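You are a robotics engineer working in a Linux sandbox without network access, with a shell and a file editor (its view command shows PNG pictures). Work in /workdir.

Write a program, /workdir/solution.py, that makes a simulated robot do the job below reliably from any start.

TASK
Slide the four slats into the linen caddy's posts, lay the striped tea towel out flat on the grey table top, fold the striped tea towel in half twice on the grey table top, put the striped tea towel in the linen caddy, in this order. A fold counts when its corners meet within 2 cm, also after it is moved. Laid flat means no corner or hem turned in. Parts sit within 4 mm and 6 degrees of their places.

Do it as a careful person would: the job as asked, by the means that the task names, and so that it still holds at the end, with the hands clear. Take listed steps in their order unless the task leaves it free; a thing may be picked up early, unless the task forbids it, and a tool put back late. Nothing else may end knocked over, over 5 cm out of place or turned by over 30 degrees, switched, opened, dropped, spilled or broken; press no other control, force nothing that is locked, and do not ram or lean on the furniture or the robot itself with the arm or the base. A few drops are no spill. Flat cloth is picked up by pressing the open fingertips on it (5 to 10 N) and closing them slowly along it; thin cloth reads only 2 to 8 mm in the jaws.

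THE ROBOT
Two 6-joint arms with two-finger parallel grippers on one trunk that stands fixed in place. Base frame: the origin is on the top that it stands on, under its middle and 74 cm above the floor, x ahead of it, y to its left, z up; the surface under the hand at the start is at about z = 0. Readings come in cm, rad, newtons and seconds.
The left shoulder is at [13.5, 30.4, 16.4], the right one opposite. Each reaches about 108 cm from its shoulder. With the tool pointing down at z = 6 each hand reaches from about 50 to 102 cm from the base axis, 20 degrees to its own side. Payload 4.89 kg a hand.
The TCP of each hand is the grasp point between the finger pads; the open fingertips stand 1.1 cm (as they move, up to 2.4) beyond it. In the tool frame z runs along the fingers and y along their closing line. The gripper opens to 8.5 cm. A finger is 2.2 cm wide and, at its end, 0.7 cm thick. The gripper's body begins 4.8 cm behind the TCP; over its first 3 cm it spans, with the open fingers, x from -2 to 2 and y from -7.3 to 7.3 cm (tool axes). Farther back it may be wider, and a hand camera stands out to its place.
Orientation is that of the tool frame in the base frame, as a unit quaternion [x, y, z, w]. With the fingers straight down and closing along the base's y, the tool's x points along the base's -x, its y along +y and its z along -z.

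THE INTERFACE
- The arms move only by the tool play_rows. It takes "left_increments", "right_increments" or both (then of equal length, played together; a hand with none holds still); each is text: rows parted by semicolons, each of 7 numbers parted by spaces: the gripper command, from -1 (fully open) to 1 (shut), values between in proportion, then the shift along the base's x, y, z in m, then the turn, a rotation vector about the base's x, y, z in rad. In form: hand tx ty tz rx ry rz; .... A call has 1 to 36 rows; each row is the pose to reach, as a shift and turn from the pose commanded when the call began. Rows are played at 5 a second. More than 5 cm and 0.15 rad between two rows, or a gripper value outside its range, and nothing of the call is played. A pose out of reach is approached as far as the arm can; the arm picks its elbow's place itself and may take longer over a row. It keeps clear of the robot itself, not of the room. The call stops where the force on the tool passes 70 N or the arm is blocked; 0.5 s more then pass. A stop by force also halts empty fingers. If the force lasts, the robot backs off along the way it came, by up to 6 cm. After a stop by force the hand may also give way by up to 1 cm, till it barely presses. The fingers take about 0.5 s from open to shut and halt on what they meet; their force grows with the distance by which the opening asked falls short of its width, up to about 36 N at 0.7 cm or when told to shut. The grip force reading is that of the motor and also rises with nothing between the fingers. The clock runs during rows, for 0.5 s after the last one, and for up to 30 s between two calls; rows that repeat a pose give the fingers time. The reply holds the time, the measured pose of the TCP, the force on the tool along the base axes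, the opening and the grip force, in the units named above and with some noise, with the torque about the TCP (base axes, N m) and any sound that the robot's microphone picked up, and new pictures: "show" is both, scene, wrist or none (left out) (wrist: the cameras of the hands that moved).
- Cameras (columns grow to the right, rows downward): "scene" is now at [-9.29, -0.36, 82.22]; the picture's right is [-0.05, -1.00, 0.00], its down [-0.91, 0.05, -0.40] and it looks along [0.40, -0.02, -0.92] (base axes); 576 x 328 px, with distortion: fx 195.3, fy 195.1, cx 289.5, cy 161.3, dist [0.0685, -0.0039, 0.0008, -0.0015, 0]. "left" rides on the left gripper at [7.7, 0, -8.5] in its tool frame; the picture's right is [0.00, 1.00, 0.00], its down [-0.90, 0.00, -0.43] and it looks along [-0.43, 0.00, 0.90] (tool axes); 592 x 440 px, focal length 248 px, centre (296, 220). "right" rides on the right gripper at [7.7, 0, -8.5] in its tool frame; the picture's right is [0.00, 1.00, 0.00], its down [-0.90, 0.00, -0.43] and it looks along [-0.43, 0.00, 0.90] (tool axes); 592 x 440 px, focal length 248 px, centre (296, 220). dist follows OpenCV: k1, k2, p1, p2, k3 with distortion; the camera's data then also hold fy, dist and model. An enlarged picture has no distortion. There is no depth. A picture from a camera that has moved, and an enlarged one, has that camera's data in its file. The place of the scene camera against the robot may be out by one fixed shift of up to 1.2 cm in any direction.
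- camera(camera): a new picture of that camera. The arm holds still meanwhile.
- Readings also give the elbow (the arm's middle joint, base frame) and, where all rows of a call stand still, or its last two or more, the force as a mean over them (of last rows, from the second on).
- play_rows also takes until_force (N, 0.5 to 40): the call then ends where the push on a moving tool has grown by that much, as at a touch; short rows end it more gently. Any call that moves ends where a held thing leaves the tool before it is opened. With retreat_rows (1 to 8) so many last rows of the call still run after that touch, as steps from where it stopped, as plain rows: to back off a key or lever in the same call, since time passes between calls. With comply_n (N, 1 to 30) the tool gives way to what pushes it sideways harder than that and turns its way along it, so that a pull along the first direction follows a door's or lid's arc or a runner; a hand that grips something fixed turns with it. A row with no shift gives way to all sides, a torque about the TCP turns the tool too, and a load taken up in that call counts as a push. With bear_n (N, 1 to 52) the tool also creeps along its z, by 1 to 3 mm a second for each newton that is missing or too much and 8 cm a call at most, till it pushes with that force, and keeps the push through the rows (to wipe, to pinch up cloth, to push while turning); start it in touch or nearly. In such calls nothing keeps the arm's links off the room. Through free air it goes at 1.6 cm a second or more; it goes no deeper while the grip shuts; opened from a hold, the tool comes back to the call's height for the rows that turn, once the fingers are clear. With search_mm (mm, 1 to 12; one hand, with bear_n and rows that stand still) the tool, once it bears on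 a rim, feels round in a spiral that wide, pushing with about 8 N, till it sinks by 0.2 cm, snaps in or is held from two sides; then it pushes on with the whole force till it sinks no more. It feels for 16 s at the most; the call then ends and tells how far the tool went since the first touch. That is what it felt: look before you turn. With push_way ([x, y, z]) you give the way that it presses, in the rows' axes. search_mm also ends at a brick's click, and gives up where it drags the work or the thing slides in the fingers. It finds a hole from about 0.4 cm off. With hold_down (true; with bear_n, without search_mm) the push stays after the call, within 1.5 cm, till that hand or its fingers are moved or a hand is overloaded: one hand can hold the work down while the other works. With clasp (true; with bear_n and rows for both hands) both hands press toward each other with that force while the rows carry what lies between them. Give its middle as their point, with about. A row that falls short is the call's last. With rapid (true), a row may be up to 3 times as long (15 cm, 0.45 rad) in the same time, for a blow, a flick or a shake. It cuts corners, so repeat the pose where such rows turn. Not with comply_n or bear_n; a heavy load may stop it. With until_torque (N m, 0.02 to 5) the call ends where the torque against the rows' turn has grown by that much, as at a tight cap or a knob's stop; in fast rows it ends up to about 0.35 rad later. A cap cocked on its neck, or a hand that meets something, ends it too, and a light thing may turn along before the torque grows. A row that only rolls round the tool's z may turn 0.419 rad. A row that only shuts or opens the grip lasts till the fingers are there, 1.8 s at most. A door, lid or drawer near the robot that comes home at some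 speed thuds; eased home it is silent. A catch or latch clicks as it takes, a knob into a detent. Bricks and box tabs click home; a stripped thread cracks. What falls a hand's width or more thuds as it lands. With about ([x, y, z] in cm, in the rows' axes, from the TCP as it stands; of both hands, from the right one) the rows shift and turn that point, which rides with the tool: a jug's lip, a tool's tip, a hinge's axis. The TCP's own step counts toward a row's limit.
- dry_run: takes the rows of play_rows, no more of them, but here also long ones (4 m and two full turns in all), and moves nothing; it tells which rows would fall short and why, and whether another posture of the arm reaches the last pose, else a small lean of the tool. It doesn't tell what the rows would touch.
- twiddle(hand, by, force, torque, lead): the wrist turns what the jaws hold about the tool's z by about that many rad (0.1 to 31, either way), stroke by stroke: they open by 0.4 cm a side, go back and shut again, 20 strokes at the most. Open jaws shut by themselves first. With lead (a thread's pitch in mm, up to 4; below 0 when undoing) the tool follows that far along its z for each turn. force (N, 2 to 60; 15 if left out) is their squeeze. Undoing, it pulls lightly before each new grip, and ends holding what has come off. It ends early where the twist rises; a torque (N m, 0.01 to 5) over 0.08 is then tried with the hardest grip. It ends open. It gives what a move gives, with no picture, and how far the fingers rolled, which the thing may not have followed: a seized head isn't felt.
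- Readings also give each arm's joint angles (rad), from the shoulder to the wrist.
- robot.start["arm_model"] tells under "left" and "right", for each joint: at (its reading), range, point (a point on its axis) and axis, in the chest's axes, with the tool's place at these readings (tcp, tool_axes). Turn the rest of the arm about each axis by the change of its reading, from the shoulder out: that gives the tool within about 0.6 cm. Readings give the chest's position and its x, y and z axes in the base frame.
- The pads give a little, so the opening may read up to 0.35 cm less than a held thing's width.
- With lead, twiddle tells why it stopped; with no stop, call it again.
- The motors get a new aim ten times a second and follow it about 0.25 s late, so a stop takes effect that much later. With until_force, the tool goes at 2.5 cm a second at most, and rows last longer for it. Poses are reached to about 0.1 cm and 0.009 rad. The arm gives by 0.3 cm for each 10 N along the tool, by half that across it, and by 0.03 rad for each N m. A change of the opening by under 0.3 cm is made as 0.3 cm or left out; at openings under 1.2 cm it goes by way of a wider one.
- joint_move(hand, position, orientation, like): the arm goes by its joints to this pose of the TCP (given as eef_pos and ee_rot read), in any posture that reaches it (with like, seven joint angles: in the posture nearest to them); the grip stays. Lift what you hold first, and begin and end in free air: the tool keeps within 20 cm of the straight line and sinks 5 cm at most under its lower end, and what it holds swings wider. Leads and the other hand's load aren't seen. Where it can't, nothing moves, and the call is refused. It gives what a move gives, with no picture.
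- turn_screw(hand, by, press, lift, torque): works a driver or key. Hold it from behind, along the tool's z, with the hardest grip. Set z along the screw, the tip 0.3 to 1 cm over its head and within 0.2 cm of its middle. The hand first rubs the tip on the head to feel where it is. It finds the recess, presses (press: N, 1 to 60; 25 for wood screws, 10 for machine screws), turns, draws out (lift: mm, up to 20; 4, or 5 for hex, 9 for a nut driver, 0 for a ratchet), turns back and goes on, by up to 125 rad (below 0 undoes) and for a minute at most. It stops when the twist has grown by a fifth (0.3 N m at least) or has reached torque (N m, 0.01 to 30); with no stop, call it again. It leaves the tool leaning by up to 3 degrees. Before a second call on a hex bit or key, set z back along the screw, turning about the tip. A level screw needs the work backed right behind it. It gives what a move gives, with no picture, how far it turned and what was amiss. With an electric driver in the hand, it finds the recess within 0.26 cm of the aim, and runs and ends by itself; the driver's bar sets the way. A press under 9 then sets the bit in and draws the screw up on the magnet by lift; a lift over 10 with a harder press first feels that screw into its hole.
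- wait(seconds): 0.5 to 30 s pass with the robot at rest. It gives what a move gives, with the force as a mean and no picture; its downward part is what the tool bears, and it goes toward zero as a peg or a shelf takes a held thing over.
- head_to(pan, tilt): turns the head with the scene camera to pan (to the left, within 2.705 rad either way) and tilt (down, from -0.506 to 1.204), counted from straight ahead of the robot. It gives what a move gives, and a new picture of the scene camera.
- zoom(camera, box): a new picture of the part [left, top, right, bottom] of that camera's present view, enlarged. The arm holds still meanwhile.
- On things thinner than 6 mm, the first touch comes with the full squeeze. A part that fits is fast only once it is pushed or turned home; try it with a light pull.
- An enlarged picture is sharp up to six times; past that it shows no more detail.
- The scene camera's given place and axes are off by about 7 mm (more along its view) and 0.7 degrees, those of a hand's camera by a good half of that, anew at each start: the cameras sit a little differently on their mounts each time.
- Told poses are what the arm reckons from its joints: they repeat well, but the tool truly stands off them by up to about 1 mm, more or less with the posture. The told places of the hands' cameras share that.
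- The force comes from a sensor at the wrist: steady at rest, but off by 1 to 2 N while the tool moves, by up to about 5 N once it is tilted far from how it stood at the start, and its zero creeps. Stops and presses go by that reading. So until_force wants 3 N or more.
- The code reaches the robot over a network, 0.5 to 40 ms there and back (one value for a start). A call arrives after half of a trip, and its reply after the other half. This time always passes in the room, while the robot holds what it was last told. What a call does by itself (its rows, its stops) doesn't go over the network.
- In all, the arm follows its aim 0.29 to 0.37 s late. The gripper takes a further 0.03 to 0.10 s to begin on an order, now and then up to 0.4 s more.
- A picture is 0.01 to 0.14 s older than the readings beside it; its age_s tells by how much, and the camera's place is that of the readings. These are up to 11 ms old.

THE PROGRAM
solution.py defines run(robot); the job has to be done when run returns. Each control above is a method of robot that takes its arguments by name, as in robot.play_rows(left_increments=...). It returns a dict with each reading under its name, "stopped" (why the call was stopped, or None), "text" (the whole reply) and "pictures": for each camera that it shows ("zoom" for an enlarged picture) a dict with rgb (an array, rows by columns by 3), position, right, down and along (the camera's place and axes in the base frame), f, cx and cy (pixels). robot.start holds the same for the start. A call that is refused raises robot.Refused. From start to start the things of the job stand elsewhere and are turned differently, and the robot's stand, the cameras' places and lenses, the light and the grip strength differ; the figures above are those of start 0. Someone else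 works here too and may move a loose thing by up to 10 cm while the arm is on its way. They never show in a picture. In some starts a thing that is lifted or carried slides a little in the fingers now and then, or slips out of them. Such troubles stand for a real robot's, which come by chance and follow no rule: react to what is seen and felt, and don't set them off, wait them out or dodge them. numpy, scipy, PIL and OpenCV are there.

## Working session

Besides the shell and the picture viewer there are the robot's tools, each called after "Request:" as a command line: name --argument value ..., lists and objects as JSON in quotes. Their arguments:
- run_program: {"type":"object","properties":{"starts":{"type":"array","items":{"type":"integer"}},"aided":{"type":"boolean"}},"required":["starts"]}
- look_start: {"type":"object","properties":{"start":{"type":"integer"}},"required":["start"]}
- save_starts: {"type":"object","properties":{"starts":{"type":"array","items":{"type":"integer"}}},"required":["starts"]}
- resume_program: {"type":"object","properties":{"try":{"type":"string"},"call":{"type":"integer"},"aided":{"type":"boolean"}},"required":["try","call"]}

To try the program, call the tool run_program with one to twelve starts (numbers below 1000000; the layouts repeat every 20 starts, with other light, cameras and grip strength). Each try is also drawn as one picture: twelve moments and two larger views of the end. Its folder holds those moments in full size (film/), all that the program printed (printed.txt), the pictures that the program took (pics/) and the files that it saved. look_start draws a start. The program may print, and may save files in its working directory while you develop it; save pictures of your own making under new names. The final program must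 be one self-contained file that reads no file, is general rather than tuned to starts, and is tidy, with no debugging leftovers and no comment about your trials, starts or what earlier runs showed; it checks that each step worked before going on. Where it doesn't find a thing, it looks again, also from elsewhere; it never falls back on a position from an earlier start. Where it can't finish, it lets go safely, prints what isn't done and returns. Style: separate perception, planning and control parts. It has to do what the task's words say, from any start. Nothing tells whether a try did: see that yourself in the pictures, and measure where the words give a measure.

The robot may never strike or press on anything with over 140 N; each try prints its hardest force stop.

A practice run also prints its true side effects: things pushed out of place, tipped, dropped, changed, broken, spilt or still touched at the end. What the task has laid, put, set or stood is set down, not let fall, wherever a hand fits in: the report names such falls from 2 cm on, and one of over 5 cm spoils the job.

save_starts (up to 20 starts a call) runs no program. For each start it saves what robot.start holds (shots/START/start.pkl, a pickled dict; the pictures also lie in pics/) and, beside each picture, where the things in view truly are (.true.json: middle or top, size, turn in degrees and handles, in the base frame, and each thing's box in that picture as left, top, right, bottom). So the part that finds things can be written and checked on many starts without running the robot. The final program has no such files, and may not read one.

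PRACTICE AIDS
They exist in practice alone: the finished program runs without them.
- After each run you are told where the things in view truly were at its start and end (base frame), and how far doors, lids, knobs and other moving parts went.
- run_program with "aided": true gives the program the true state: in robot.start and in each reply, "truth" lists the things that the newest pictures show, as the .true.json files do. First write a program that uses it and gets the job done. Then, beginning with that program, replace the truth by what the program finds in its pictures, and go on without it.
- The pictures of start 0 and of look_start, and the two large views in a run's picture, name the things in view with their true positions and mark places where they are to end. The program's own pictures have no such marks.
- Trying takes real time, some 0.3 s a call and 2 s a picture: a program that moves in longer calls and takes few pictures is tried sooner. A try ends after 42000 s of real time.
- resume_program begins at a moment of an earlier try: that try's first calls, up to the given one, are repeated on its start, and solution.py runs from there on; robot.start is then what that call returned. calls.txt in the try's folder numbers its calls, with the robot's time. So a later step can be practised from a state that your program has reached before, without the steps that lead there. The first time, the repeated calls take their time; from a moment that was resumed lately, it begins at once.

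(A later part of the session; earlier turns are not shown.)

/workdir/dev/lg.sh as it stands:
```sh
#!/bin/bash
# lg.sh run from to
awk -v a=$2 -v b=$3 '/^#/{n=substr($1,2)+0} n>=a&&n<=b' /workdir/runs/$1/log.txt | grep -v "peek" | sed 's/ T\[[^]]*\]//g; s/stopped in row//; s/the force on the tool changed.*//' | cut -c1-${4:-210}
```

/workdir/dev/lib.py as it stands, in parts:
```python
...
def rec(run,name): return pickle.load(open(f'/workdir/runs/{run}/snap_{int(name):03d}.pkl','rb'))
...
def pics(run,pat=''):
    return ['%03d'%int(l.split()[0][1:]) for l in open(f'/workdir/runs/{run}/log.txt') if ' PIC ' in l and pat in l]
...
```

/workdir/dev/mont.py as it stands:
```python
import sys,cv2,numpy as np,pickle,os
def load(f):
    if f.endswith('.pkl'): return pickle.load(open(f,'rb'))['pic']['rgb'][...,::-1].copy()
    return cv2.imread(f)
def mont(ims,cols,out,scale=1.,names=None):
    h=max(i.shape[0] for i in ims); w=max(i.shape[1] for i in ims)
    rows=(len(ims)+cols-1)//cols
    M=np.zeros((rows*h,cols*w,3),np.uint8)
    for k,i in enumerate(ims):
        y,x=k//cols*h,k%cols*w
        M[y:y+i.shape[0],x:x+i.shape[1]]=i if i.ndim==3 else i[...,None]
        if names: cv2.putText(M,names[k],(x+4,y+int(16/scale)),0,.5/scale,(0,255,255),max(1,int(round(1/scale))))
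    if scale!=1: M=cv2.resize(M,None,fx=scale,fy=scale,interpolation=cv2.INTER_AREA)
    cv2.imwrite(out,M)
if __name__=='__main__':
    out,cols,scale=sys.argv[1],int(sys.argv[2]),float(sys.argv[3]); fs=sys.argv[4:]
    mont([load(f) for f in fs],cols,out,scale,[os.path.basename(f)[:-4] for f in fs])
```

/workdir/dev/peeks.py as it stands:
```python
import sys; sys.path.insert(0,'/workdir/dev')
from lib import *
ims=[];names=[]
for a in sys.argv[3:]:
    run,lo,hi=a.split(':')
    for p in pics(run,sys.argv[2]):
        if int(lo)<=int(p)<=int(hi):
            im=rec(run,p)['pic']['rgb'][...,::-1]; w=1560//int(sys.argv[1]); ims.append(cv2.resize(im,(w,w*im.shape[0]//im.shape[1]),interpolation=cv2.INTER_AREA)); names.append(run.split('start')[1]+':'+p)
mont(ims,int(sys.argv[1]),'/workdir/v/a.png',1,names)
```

View /workdir/v/a.png

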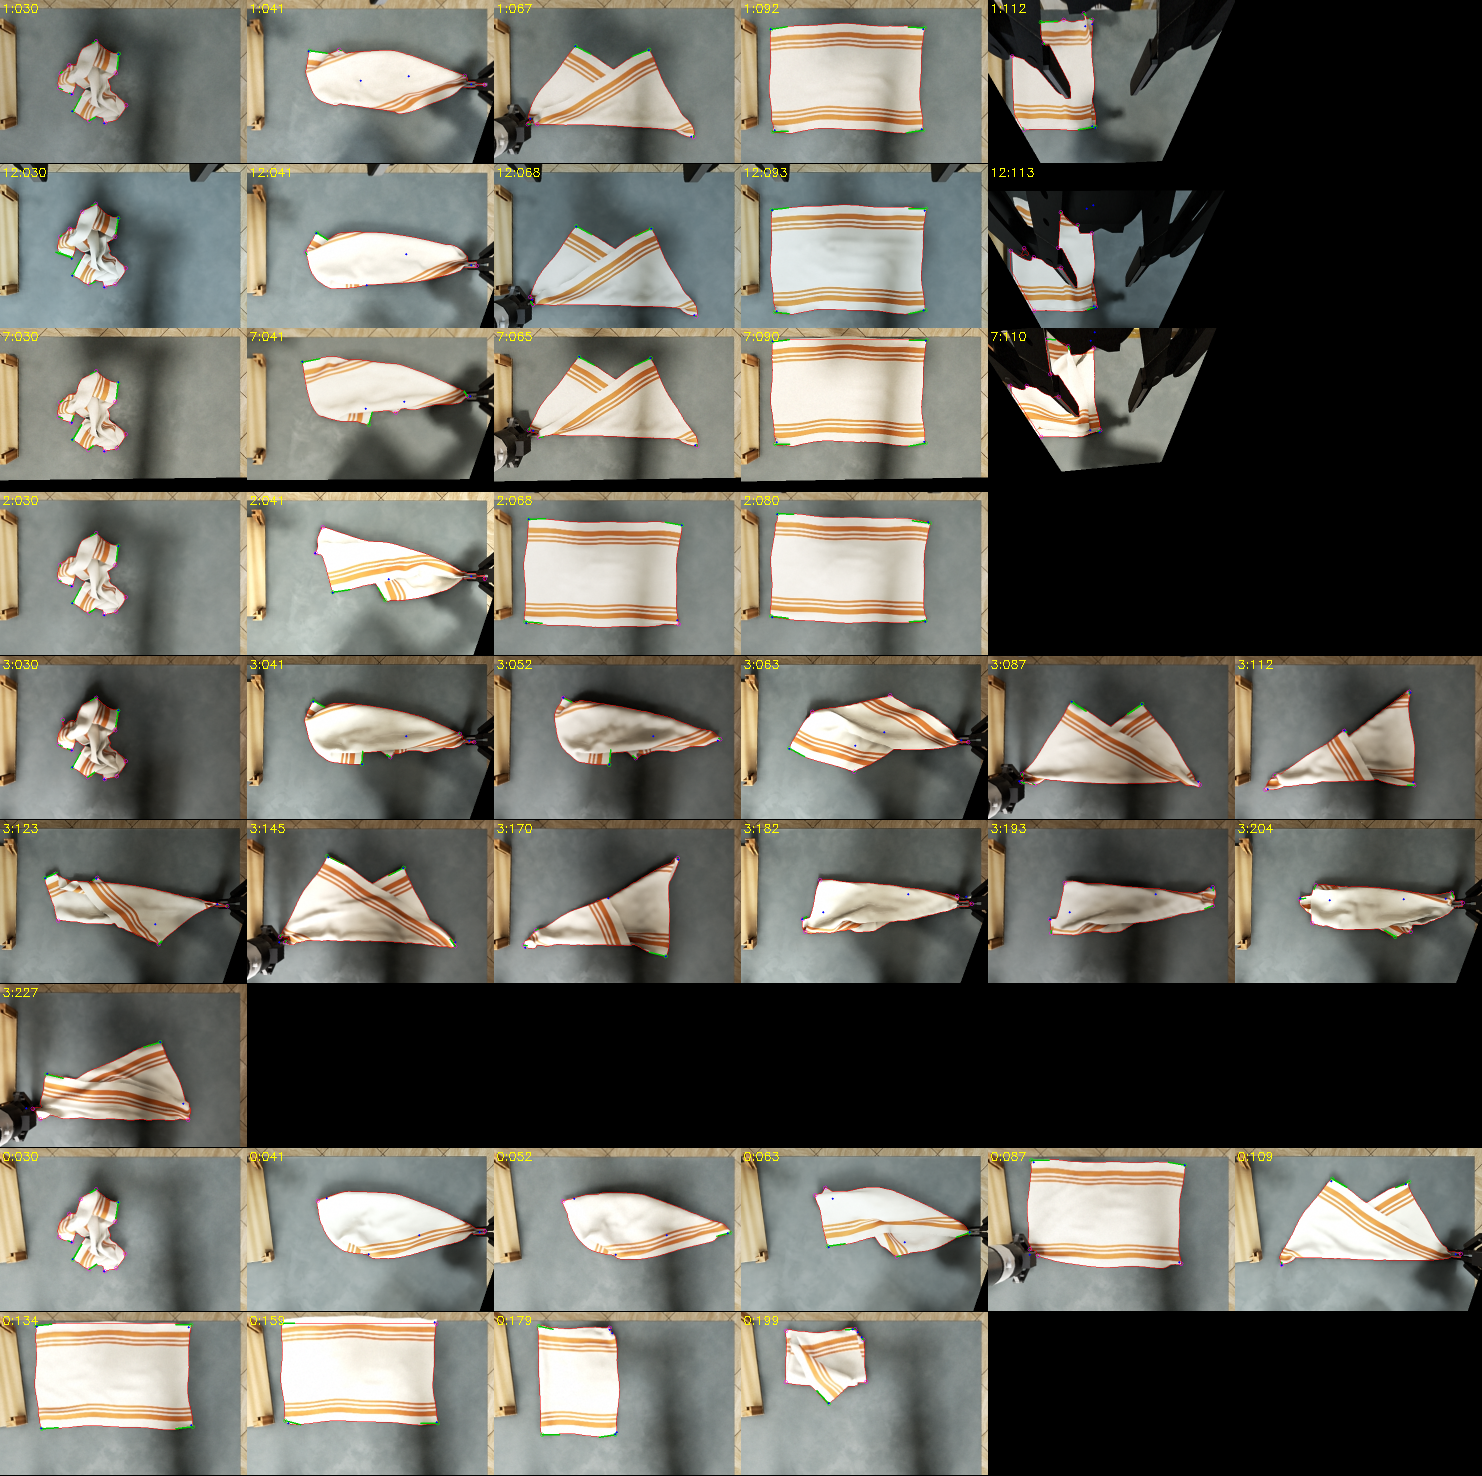

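```bash
cd /workdir; dev/lg.sh 015_start0 41 45 190; dev/lg.sh 015_start3 41 45 190; dev/lg.sh 015_start0 69 78 170;  grep -n "held thing\|NOTE" runs/015_start0/log.txt | cut -c1-120; dev/lg.sh 015_start0 155 204 | grep -v "push\|rest"; python3 dev/peeks.py 6 fold_over/release 015_start1:93:170 015_start12:93:190 015_start7:93:160 015_start0:160:210
```

```text
#41 PIC left go/spread/find_hem/look/overview/look ([[43.2, -40.2, 0.1], [44.1, -58.4, 0.6], [37.4, -25.0, 0.1], [54.3, -12.5, 0.4]], 0.46, 3.7)
TOWEL  area 0.51 size [12.77 51.21  1.62 46.7 ] uneven 6.0 oblong [[41.4, -13.5], [53.6, -9.6], [45.1, -60.1], [43.5, -60.2]] []
  > next_hold Corner([53.45, -9.73], [0.29, -0.96], [-0.98, -0.18], 0.000, 1.000) (0.0s)
#42 t=79.1 go/spread/find_hem/pinch/travel/move | l [52.33, -11.46, 3.94] y-121.7 F[-0.4, -0.3, 0.6] op3.63 
#43 t=81.1 go/spread/find_hem/pinch/push | l [52.32, -11.49, 2.62] y-121.7 F[-0.8, -0.5, 1.5] op3.63 STOP  7 (left hand): 
#44 t=88.3 go/spread/find_hem/pinch | l [52.41, -11.47, 2.78] y-121.6 F[0.8, -1.1, 7.7] op0.63 
#45 t=89.3 go/spread/find_hem/pinch/shift/move | l [52.33, -11.46, 3.85] y-121.6 F[-0.2, -0.4, -0.8] op0.0 STOP  1 (left hand): the held thing left the tool; the commanded pose is now the 
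#41 PIC left go/spread/find_hem/look/overview/look ([[45.2, -46.3, 0.1], [43.9, -65.3, 0.6], [36.9, -33.1, 0.1], [55.6, -18.4, 0.9]], 0.41, 5.0)
TOWEL  area 0.44 size [15.33 50.01  0.43 47.86] uneven 4.5 oblong [[40.6, -19.1], [55.9, -18.4], [43.7, -66.9], [43.3, -66.9]] [([36.9, -33.0], 0.76), ([55.8, -18.5], 0.77)]
  > next_hold Corner([55.84, -18.52], [-0.49, -0.87], [-0.89, 0.46], 0.766, 0.785) (0.0s)
#42 t=79.3 go/spread/find_hem/pinch/travel/move | l [54.19, -19.06, 3.92] y-119.3 F[-0.4, 0.2, 0.2] op3.59 
#43 t=81.3 go/spread/find_hem/pinch/push | l [54.22, -19.11, 2.57] y-119.3 F[-0.9, -0.1, 1.8] op3.59 STOP  7 (left hand): 
#44 t=84.5 go/spread/find_hem/pinch | l [54.15, -19.14, 2.64] y-119.6 F[-1.0, 1.1, 5.9] op0.0 
#45 t=85.4 go/spread/find_hem/pinch/shift/move | l [54.13, -19.09, 3.8] y-119.5 F[-0.3, -0.3, 0.1] op0.0 
#69 t=152.9 go/spread/find_hem/lay_out/rest | l [53.9, -3.26, 38.42] y-89.7 F[0.0, 0.1, -1.1] op0.23 | r [53.88, -43.5, 38.44] y89.6 F[0.0, -0.5, -0.1] op0.21 
#70 t=153.8 go/spread/find_hem/lay_out/move | l [53.89, -2.71, 38.4] y-89.7 F[-0.6, -0.2, -0.3] op0.23 | r [53.85, -44.06, 38.43] y89.6 F[-0.1, 0.2, 0.2] op0.21 
#71 t=154.7 go/spread/find_hem/lay_out/move | l [53.93, -2.17, 38.49] y-89.7 F[-0.1, -0.4, -0.9] op0.23 | r [53.91, -44.8, 38.41] y89.6 F[-0.5, 0.9, 0.5] op0.21 
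#72 t=155.5 go/spread/find_hem/lay_out/move | l [53.92, -2.18, 38.47] y-89.7 F[-0.2, -0.2, -0.9] op0.23 | r [53.85, -45.96, 38.41] y89.6 F[-0.5, 0.6, -0.2] op0.21 
#73 t=156.4 go/spread/find_hem/lay_out/move | l [53.91, -2.25, 38.46] y-89.7 F[-0.1, -4.2, -1.0] op0.23 | r [53.89, -47.19, 38.35] y89.6 F[-0.3, 3.4, -0.3] op0.21 
#74 t=157.2 go/spread/find_hem/lay_out/move | l [53.94, -2.16, 38.46] y-89.7 F[-0.3, -0.3, -0.7] op0.23 | r [53.89, -46.22, 38.45] y89.6 F[-0.4, -0.1, -0.3] op0.21 
#75 t=160.3 go/spread/find_hem/lay_out/shake | l [53.82, -2.21, 38.47] y-89.7 F[-0.9, -0.4, -0.7] op0.23 | r [53.89, -46.21, 38.43] y89.6 F[-0.1, -0.2, -0.1] op0.21 
#76 t=162.3 go/spread/find_hem/lay_out/shake/rest | l [53.89, -2.18, 38.44] y-89.7 F[-0.6, -0.1, 0.0] op0.23 | r [53.91, -46.21, 38.42] y89.6 F[-0.3, 0.2, -0.2] op0.21 
#77 t=164.7 go/spread/find_hem/lay_out/move | l [69.92, -2.19, 34.4] y-89.7 F[-0.4, 0.3, -0.8] op0.23 | r [69.93, -46.23, 34.38] y89.6 F[-0.6, 0.1, -0.4] op0.21 
#78 t=165.7 go/spread/find_hem/lay_out/rest | l [69.9, -2.2, 34.43] y-89.7 F[-0.2, -0.1, -0.7] op0.23 | r [69.9, -46.24, 34.39] y89.6 F[-0.7, 0.2, -0.3] op0.21 
23:  NOTE right hand out of reach, approached as far as the arm can: row 8 (row 8: the arm would meet the other arm; sho
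54:#45 t=89.3 go/spread/find_hem/pinch/shift/move | l [52.33, -11.46, 3.85] y-121.6 F[-0.2, -0.4, -0.8] T[0.07, -0.03, 0
238:#204 t=396.6 go/stow/pinch/shift/move | l [62.72, -3.25, 3.86] y-90.4 F[-0.4, -0.5, -0.4] T[0.08, -0.05, -0.03] op0.
#155 t=304.4 go/spread/release/release/grip | l [37.43, -2.14, 2.97] y-89.7 F[-0.3, 0.3, 0.1] op3.63 | r [37.39, -45.21, 2.95] y89.8 F[-0.5, 0.2, 0.4] op3.57 
#156 t=306.4 go/spread/release/release/move | l [33.37, -2.18, 6.14] y-89.8 F[-0.1, 0.0, -0.7] op3.63 | r [33.39, -45.22, 6.15] y89.8 F[-0.5, -0.3, -0.4] op3.57 
#157 t=310.7 go/spread/look/overview/travel/move | l [48.02, 42.06, 30.04] y0.5 F[0.6, -0.2, -0.3] op8.53 | r [49.32, -24.43, 44.48] y-0.3 F[-0.4, 0.0, -0.2] op8.48 
#159 PIC right go/spread/look/overview/look ([[36.2, -45.4, 1.1], [66.3, -44.8, 2.0], [66.7, 0.8, 0.9], [36.0, -0.9, 0.1]], 1.0, 2.0)
TOWEL  area 1.03 size [30.23 46.65 30.54 45.81] uneven 1.5 oblong [[36.3, -0.0], [66.5, 1.1], [66.4, -45.5], [35.9, -45.8]] [([36.0, -45.7], 1.01), ([66.3, -45.4], 1.06), ([66.4, 1.0], 1.06), ([36.6, 0.0], 0.97
STAGE flat
#160 t=318.5 go/fold_length/pinch/travel/move | l [65.25, -0.07, 3.99] y-177.5 F[-0.5, -0.4, -0.1] op3.63 | r [37.66, -1.19, 3.96] y1.7 F[-0.6, -0.2, 0.1] op3.63 
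#163 t=325.4 go/fold_length/pinch | l [65.32, -0.14, 2.6] y-177.7 F[-1.3, -0.1, 5.9] op0.17 | r [37.72, -1.21, 2.51] y1.7 F[-1.3, -2.4, 7.5] op0.23 
#164 t=326.2 go/fold_length/pinch/shift/move | l [65.22, -0.1, 3.81] y-177.6 F[-0.4, 0.4, -0.5] op0.17 | r [37.63, -1.21, 3.69] y1.7 F[-0.2, -0.1, -0.2] op0.23 
#165 t=331.5 go/fold_length/move | l [64.72, -1.38, 22.45] y-179.8 F[0.2, -0.2, 0.0] op0.17 | r [37.11, -1.36, 22.45] y-0.6 F[-0.2, 0.3, 0.1] op0.23 
#167 PIC left go/fold_length/fold_over/corner_near/look ([[33.5, -22.9, 1.0], [63.5, -23.0, 2.0], [65.7, -2.2, 19.8], [36.4, -1.3, 22.1]], 0.51, 22.1)
  > corner_near [63.16, -24.34] (0.2s)
#168 PIC right go/fold_length/fold_over/corner_near/look ([[33.5, -22.9, 1.0], [63.5, -23.0, 2.0], [65.7, -2.2, 19.7], [36.4, -1.3, 22.1]], 0.51, 22.1)
  > corner_near [33.48, -23.44] (0.1s)
#169 t=336.9 go/fold_length/fold_over | l [61.88, -20.6, 3.4] y178.6 F[0.1, 0.6, 0.0] op0.17 | r [34.82, -19.8, 3.35] y-2.4 F[-0.5, 0.1, -0.1] op0.23 
#172 t=338.0 go/fold_length/fold_over/release/grip | l [61.88, -20.6, 3.39] y178.6 F[-0.2, 0.6, -0.3] op2.96 | r [34.82, -19.79, 3.35] y-2.4 F[-0.3, 0.1, 0.0] op3.04 
#175 t=338.8 go/fold_length/fold_over/release/release/grip | l [61.88, -20.6, 3.4] y178.6 F[-0.2, 0.6, -0.4] op2.96 | r [34.82, -19.79, 3.35] y-2.4 F[-0.7, 0.2, -0.2] op3.04 
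#176 t=341.7 go/fold_length/fold_over/release/release/move | l [61.88, -25.57, 6.53] y178.6 F[-0.3, 0.2, -0.6] op2.96 | r [34.77, -24.81, 6.57] y-2.4 F[-0.6, 0.0, -0.5] op3.04 
#177 t=348.1 go/look/overview/travel/move | l [47.97, 42.03, 30.02] y0.5 F[0.2, -1.0, -0.8] op8.53 | r [49.31, -24.4, 44.38] y-0.8 F[0.2, -0.1, -0.6] op8.48 
#179 PIC right go/look/overview/look ([[33.2, -25.4, 0.1], [64.0, -23.3, 1.8], [62.9, -24.0, 0.1], [32.6, -24.9, 0.6]], 0.52, 1.8)
TOWEL  area 0.56 size [32.65 21.61 32.37 22.34] uneven 1.9 oblong [[32.6, -2.7], [65.2, -1.8], [64.8, -23.4], [32.5, -25.0]] [([32.6, -24.9], 0.98), ([65.1, -1.9], 0.92), ([32.5, -3.0], 1.05)]
STAGE fold1
#180 t=353.8 go/fold_width/pinch/travel/move | l [33.79, -4.0, 3.96] y-90.2 F[-0.4, -0.2, 0.0] op3.59 | r [33.71, -23.68, 3.96] y89.4 F[-0.3, -0.4, 0.0] op3.59 
#183 t=360.9 go/fold_width/pinch | l [33.82, -4.06, 2.61] y-89.8 F[-0.2, 0.8, 7.1] op0.17 | r [33.8, -23.64, 2.64] y89.2 F[0.2, -0.5, 8.3] op0.21 
#184 t=361.8 go/fold_width/pinch/shift/move | l [33.76, -3.98, 3.83] y-89.8 F[-0.8, -0.2, -1.3] op0.17 | r [33.65, -23.67, 3.78] y89.2 F[-0.3, -0.3, -0.6] op0.21 
#185 t=364.6 go/fold_width/shift/move | l [45.77, -3.55, 14.36] y-89.8 F[-0.2, -0.4, -1.1] op0.17 | r [45.69, -23.25, 14.25] y89.2 F[-0.6, 0.4, -0.4] op0.21 
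#187 PIC left go/fold_width/fold_over/corner_near/look ([[34.0, -16.3, 0.9], [62.3, -23.7, 1.9], [61.3, -24.6, 0.1], [45.7, -22.7, 13.6]], 0.38, 13.9)
  > corner_near [64.03, -2.72] (0.2s)
#188 PIC right go/fold_width/fold_over/corner_near/look ([[34.0, -16.3, 0.9], [62.3, -23.7, 1.9], [61.3, -24.6, 0.1], [45.7, -22.7, 13.6]], 0.38, 13.9)
  > corner_near [63.57, -23.26] (0.2s)
#189 t=369.1 go/fold_width/fold_over | l [60.37, -4.12, 3.77] y-90.9 F[-1.4, -0.2, 0.2] op0.17 | r [59.95, -22.07, 3.75] y88.5 F[-0.9, -0.4, -0.4] op0.21 
#192 t=370.2 go/fold_width/fold_over/release/grip | l [60.37, -4.12, 3.77] y-90.9 F[-0.5, 0.0, -0.2] op2.96 | r [59.95, -22.07, 3.75] y88.1 F[-1.2, -0.8, -0.6] op3.0 
#195 t=371.1 go/fold_width/fold_over/release/release/grip | l [60.37, -4.12, 3.77] y-90.9 F[-0.6, 0.3, 0.1] op2.96 | r [59.95, -22.07, 3.75] y88.1 F[-1.1, -0.4, -0.4] op3.0 
#196 t=373.7 go/fold_width/fold_over/release/release/move | l [65.33, -3.98, 6.91] y-90.9 F[0.2, 0.4, -0.7] op2.96 | r [64.93, -21.86, 6.89] y88.1 F[-0.3, -0.2, -0.3] op3.0 
#197 t=378.0 go/look/overview/travel/move | l [48.0, 42.01, 29.99] y0.5 F[-0.3, -0.4, 0.1] op8.48 | r [49.35, -24.38, 44.45] y-0.3 F[-0.5, -0.5, -1.2] op8.53 
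#199 PIC right go/look/overview/look ([[41.9, -14.8, 0.6], [63.3, -23.6, 0.9], [61.8, -24.7, 0.1], [64.1, -22.1, 1.1]], 0.29, 3.8)
TOWEL  area 0.31 size [15.77 21.63 15.72 24.2 ] uneven 6.2 oblong [[48.1, -1.8], [63.9, -2.0], [63.7, -23.6], [48.1, -26.0]] [([41.9, -14.9], 1.04), ([64.2, -22.7], 0.59)]
STAGE fold2
#200 t=383.6 go/stow/pinch/travel/move | l [62.69, -3.22, 3.96] y-90.4 F[0.0, 0.1, -0.1] op4.2 | r [62.52, -22.24, 3.9] y89.0 F[-0.6, -0.1, 0.0] op4.2 
#203 t=395.6 go/stow/pinch | l [62.74, -3.35, 2.76] y-90.4 F[-2.1, 1.3, 8.0] op0.67 | r [62.54, -22.16, 2.7] y89.0 F[-2.9, 0.0, 9.6] op0.71 
#204 t=396.6 go/stow/pinch/shift/move | l [62.72, -3.25, 3.86] y-90.4 F[-0.4, -0.5, -0.4] op0.0 | r [62.48, -22.24, 3.85] y89.0 F[-0.5, 0.4, -0.4] op0.21 STOP  1 (left hand): the held thing left the tool; the c
```

View /workdir/v/a.png

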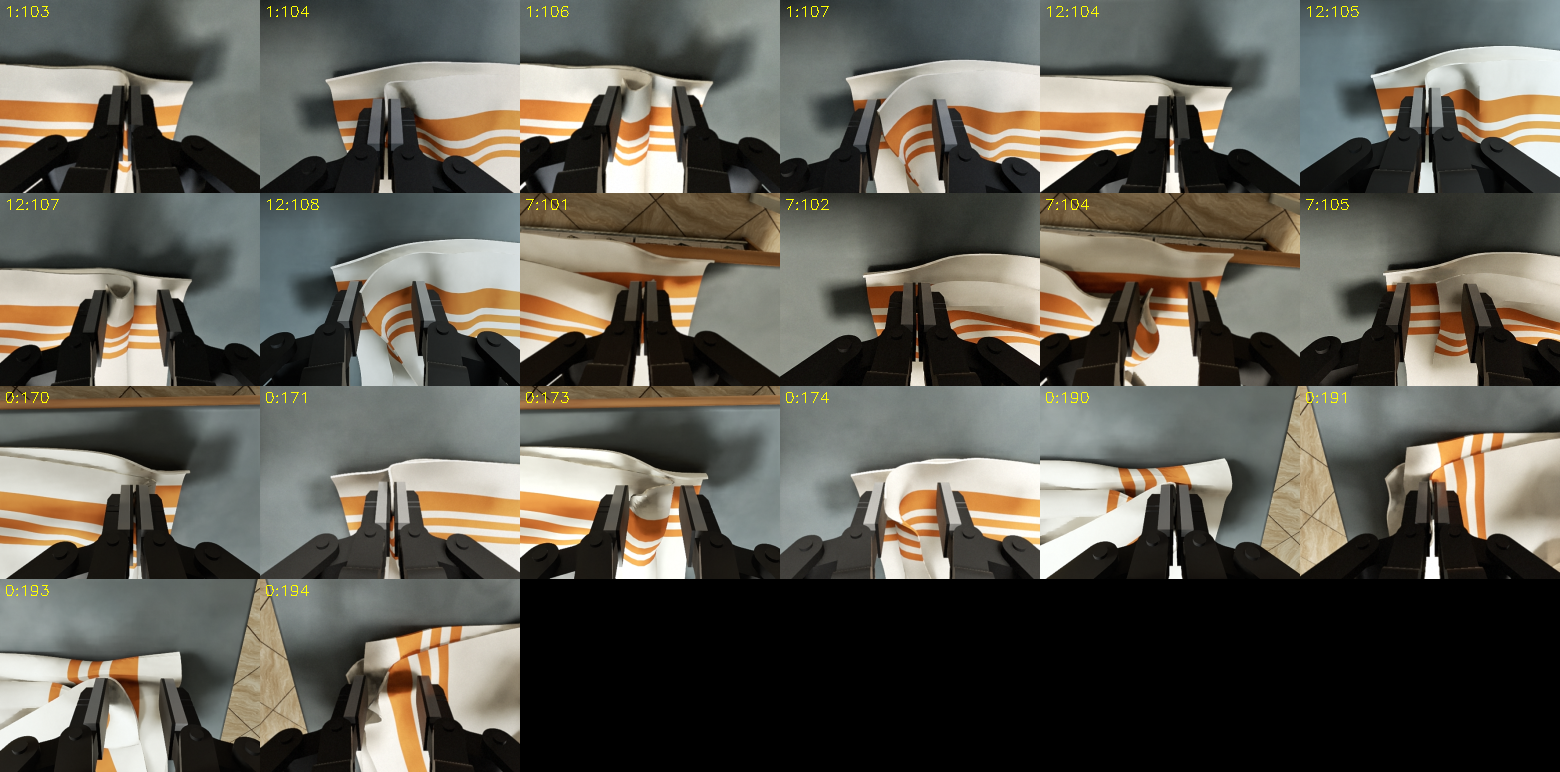

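```bash
cd /workdir; python3 - <<'EOF'
import sys; sys.path.insert(0,'dev')
from lib import *
last=None
for p in pics('015_start0'):
    r=rec('015_start0',p); c=[(t['centre'],t['yaw']) for t in r['truth'] if t['name']=='linen caddy' and 'centre' in t]
    if c: print(p,c if c!=last else '',end=' '); last=c
EOF
echo; dev/lg.sh 015_start0 14 24 330; grep -n "corr\|CORR" runs/015_start0/log.txt | cut -c1-200
```

```text
003 [([49.2, 16.6, 3.2], 97.0)] 006  009  012  015  018  021  024  027  030  041  052  063  080  082  087  102  104  109  125  126  128  129  134  150  151  153  154  159  167 [([51.9, 18.0, 3.2], 97.0)] 168  170  171  173  174  179  187  188  190  191  193  194  199  
#14 t=20.3 go/calibrate/view_from/rest | l [34.97, 11.55, 29.7] y-89.9 F[-0.2, 0.1, -0.8] op2.21 | r [48.07, -42.01, 29.98] y0.0 F[-0.2, 0.0, 0.6] op2.21 
#15 PIC left go/calibrate/view_from/look ([[32.4, -19.8, 0.1], [35.9, -10.3, 0.1], [41.0, -10.1, 0.1], [53.1, -24.0, 0.1]], 0.21, 6.2)
#16 t=24.1 go/calibrate/view_from/travel/move | l [47.95, 42.05, 30.0] y-0.1 F[-0.3, -0.3, 0.0] op2.21 | r [54.23, 1.63, 29.76] y-0.1 F[-0.2, -0.7, -0.2] op2.21 
#17 t=25.1 go/calibrate/view_from/rest | l [47.95, 42.02, 30.02] y-0.2 F[0.0, -0.3, 0.0] op2.21 | r [54.23, 1.63, 29.75] y-0.1 F[0.0, -0.4, 0.1] op2.21 
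#18 PIC right go/calibrate/view_from/look ([[32.4, -19.8, 0.1], [35.9, -10.3, 0.1], [41.0, -10.1, 0.1], [53.1, -24.0, 0.1]], 0.21, 6.2)
#19 t=28.9 go/calibrate/view_from/travel/move | l [47.94, 42.04, 30.01] y-0.2 F[-0.2, -0.5, -0.5] op2.21 | r [34.22, 21.61, 29.69] y90.0 F[0.0, -0.3, 0.7] op2.21 
#20 t=29.9 go/calibrate/view_from/rest | l [47.94, 42.03, 30.01] y-0.2 F[-0.2, -0.5, 0.1] op2.21 | r [34.24, 21.6, 29.71] y90.0 F[0.4, -0.4, 0.3] op2.21 
#21 PIC right go/calibrate/view_from/look ([[32.4, -19.8, 0.1], [35.9, -10.3, 0.1], [41.0, -10.1, 0.1], [53.1, -24.0, 0.1]], 0.21, 6.2)
#22 t=32.2 go/calibrate/view_from/travel/move | l [47.95, 42.03, 30.01] y-0.2 F[-0.5, -0.3, -0.5] op2.21 | r [41.42, 29.96, 29.69] y49.0 F[-0.1, -0.4, 0.1] op2.21 
  NOTE right hand out of reach, approached as far as the arm can: row 8 (row 8: the arm would meet the other arm; short by 0.7 cm and 0.035 rad)
#23 t=33.2 go/calibrate/view_from/rest | l [47.95, 42.03, 30.01] y-0.2 F[-0.2, -0.4, -0.3] op2.21 | r [41.42, 29.95, 29.71] y49.0 F[0.0, -0.3, 0.1] op2.21 
#24 PIC right go/calibrate/view_from/look ([[32.4, -19.8, 0.1], [35.9, -10.3, 0.1], [41.0, -10.1, 0.1], [53.1, -24.0, 0.1]], 0.21, 6.2)
29:CORR left -0.24266104741572556 -0.10770159079045921 0.2169040281163003 0.006142695946393676 0.0017355504235507496 -0.005045174125133842
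30:CORR right -0.09200178483823586 -0.11701490142053397 -0.43944995405704507 -0.0028017039836166946 -0.001842181591814954 8.258374595441672e-05
```

```bash
cd /workdir && ls && ls src dev && wc -l src/* && cat build.sh && cat src/00_head.py src/10_geometry.py src/20_view.py
```

```text
__pycache__
build.sh
dev
pics
runs
shots
solution.py
src
start0
v
dev:
base0.py
e1.py
e2.py
e3.py
e4.py
e5.py
e6.py
e7.py
harness.py
lg.sh
lib.py
looks.py
mont.py
peeks.py
t1.py
t10.py
t2.py
t3.py
t4.py
t5.py
t6.py
t7.py
t8.py
t9.py
x1.py
x2.py
x3.py
x4.py
x5.py

src:
00_head.py
10_geometry.py
20_view.py
30_rigid.py
40_cloth.py
50_poses.py
52_slat_plans.py
54_towel_plans.py
60_control.py
70_survey.py
72_slats.py
74_towel.py
   52 src/00_head.py
  107 src/10_geometry.py
   63 src/20_view.py
  307 src/30_rigid.py
  177 src/40_cloth.py
   86 src/50_poses.py
   81 src/52_slat_plans.py
  110 src/54_towel_plans.py
  123 src/60_control.py
  137 src/70_survey.py
  171 src/72_slats.py
  216 src/74_towel.py
 1630 total
#!/bin/bash
# usage: build.sh [experiment]   (no argument: the final program)
cd /workdir
if [ -z "$1" ]; then cat src/*.py > solution.py; else cat src/*.py dev/harness.py dev/$1.py > solution.py; fi
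python3 -m py_compile solution.py && wc -l solution.py
"""Build the linen caddy, then spread, fold and stow the tea towel.

Lengths are in cm and angles in rad, in the robot's base frame, unless a name says otherwise.
The file has five parts: geometry, perception, planning, control and the job itself.
"""
import itertools
from collections import Counter
from dataclasses import dataclass, replace

import cv2
import numpy as np
from scipy import ndimage
from scipy.optimize import least_squares
from scipy.spatial.transform import Rotation

LEFT, RIGHT = "left", "right"
HANDS = (LEFT, RIGHT)
OTHER = {LEFT: RIGHT, RIGHT: LEFT}
UP = np.array([0.0, 0.0, 1.0])

# The arms.
SIDE = {LEFT: 1.0, RIGHT: -1.0}
ARM_BASE = {LEFT: np.array([6.0, 42.0]), RIGHT: np.array([6.0, -42.0])}
WRIST_OFFSET = 13.5
WRIST_RANGE = 2.9
REACH = (28.0, 86.0)

# The gripper and its camera, in the tool frame.
FINGERS_DOWN = Rotation.from_quat([0.0, 1.0, 0.0, 0.0])
FULL_OPENING = 8.5
FINGERTIP = 2.45
FINGER_HALF_WIDTH = 1.1
CAMERA_PLACE = np.array([7.7, 0.0, -8.5])
CAMERA_AXES = np.array([[0.0, 1.0, 0.0], [-0.9028, 0.0, -0.43], [-0.43, 0.0, 0.9028]])
CLEAR_SIGHT = np.array([-0.15, 0.0, 0.9887])

# The caddy (x along its long side) and its slats.
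CADDY_HALF = np.array([14.75, 11.75])
CADDY_FLOOR = 0.8
POST_TOP = 6.4
POST_PLACE = np.array([13.97, 10.97])
POST_HALF = 0.78
SLOT_HALF = 0.37
SLOT_DEPTH = 1.0
LONG_SLAT, SHORT_SLAT = 25.9, 19.9
SLAT_HEIGHT = 5.0
SLAT_THICKNESS = 0.6
SLAT_TOP = CADDY_FLOOR + SLAT_HEIGHT
EDGE_RADIUS = 0.03

# The towel; its stripes run along the long hems.
TOWEL_LONG, TOWEL_SHORT = 45.0, 30.0


# ======================================================================================
# Geometry
# ======================================================================================

def unit(vector):
    vector = np.asarray(vector, float)
    return vector / np.maximum(np.linalg.norm(vector, axis=-1, keepdims=True), 1e-9)


def distance(a, b):
    return float(np.linalg.norm(np.subtract(a, b)))


def heading(vector):
    return float(np.arctan2(vector[1], vector[0]))


def direction(angle):
    return np.array([np.cos(angle), np.sin(angle)])


def left_of(vector):
    return np.array([-vector[1], vector[0]])


def at_height(xy, z=0.0):
    return np.array([xy[0], xy[1], z], float)


def wrap(angle, period=2 * np.pi):
    return (angle + period / 2) % period - period / 2


def spin(angle):
    return Rotation.from_rotvec(angle * UP)


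def main_axis(points):
    return np.linalg.eigh(np.cov(points.T))[1][:, -1]


def block(middle, half, top):
    """The eight corners of an upright block that stands on the table."""
    signs = itertools.product((-1, 1), (-1, 1), (0, 1))
    return np.array([[middle[0] + a * half[0], middle[1] + b * half[1], c * top] for a, b, c in signs])


@dataclass(frozen=True)
class Pose:
    place: np.ndarray
    turn: Rotation

    @property
    def yaw(self):
        return heading(self.turn.apply([1.0, 0.0, 0.0]))

    def outward(self, points):
        """From this frame to the base frame."""
        return self.turn.apply(points) + self.place

    def inward(self, points):
        """From the base frame to this frame."""
        return self.turn.inv().apply(np.asarray(points) - self.place)

    def shifted(self, shift):
        return Pose(self.place + shift, self.turn)

    def nudged(self, change):
        """Moved by a shift and a rotation vector, both in its own axes."""
        return Pose(self.outward(change[:3]), self.turn * Rotation.from_rotvec(change[3:]))

    def near(self, other, length, angle):
        return distance(self.place, other.place) < length and (self.turn * other.turn.inv()).magnitude() < angle

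    def inverse(self):
        return Pose(self.inward(np.zeros(3)), self.turn.inv())

    def __mul__(self, other):
        return Pose(self.outward(other.place), self.turn * other.turn)


@dataclass(frozen=True)
class Grid:
    """A map of the table from above: rows run along x and columns along y."""
    low: tuple
    high: tuple
    cell: float

    @property
    def shape(self):
        return tuple(int(round((b - a) / self.cell)) for a, b in zip(self.low, self.high))

    def places(self, cells):
        return np.add(self.low, np.asarray(cells, float) * self.cell)

    def cells(self, places):
        return (np.asarray(places, float)[..., :2] - self.low) / self.cell

    def points(self, z):
        flat = self.places(np.moveaxis(np.indices(self.shape), 0, -1))
        return np.dstack([flat, np.full(self.shape, z)])

    def sample(self, image, places):
        cells = np.moveaxis(self.cells(places), -1, 0)
        return ndimage.map_coordinates(image.astype(np.float32), cells, order=1)


# ======================================================================================
# Perception: pictures
# ======================================================================================

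@dataclass(frozen=True)
class View:
    """A picture without distortion; the camera's x is its right, y its down, z its view."""
    rgb: np.ndarray
    camera: Pose
    focal: float
    centre: np.ndarray

    @staticmethod
    def of(picture):
        axes = np.array([picture["right"], picture["down"], picture["along"]], float)
        camera = Pose(np.array(picture["position"], float), Rotation.from_matrix(axes.T))
        centre = np.array([picture["cx"], picture["cy"]], float) - 0.5
        return View(np.asarray(picture["rgb"]), camera, float(picture["f"]), centre)

    @property
    def size(self):
        return np.array(self.rgb.shape[1::-1])

    def remounted(self, correction):
        return replace(self, camera=self.camera.nudged(correction))

    def pixels(self, points):
        points = np.asarray(points, float)
        local = self.camera.inward(points.reshape(-1, 3)).reshape(points.shape)
        return self.centre + self.focal * local[..., :2] / np.maximum(local[..., 2:], 0.1)

    def shows(self, pixels, margin=0):
        return np.all((pixels >= margin) & (pixels <= self.size - 1 - margin), axis=-1)

    def colours(self, pixels):
        return cv2.remap(self.rgb.astype(np.float32), pixels.astype(np.float32), None,
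                         cv2.INTER_LINEAR, borderMode=cv2.BORDER_REPLICATE)

    def from_above(self, grid, z):
        """The picture laid on a level plane, and the cells that it covers."""
        pixels = self.pixels(grid.points(z))
        return self.colours(pixels), self.shows(pixels)


LIGHTNESS, WARMTH, GREENNESS = range(3)


def tones(rgb):
    """Lightness, warmth (red over blue) and greenness, on a logarithmic scale."""
    red, green, blue = np.moveaxis(np.log(rgb + 12.0), -1, 0)
    return np.stack([(red + green + blue) / 3, red - blue, green - (0.7 * red + 0.3 * blue)], -1)


def tones_against_table(rgb, seen=None):
    """Tones of a picture, counted from those of the table, which is its commonest greyish colour."""
    tone = tones(cv2.GaussianBlur(rgb.astype(np.float32), (0, 0), 0.7))
    samples = tone.reshape(-1, 3) if seen is None else tone[seen]
    counts, bins = np.histogram(samples[:, WARMTH], np.arange(-0.4, 0.25, 0.02))
    warmth = bins[np.argmax(ndimage.uniform_filter1d(counts, 3))] + 0.01
    table = samples[np.abs(samples[:, WARMTH] - warmth) < 0.06]
    return tone - np.median(table if len(table) else samples, axis=0)
```

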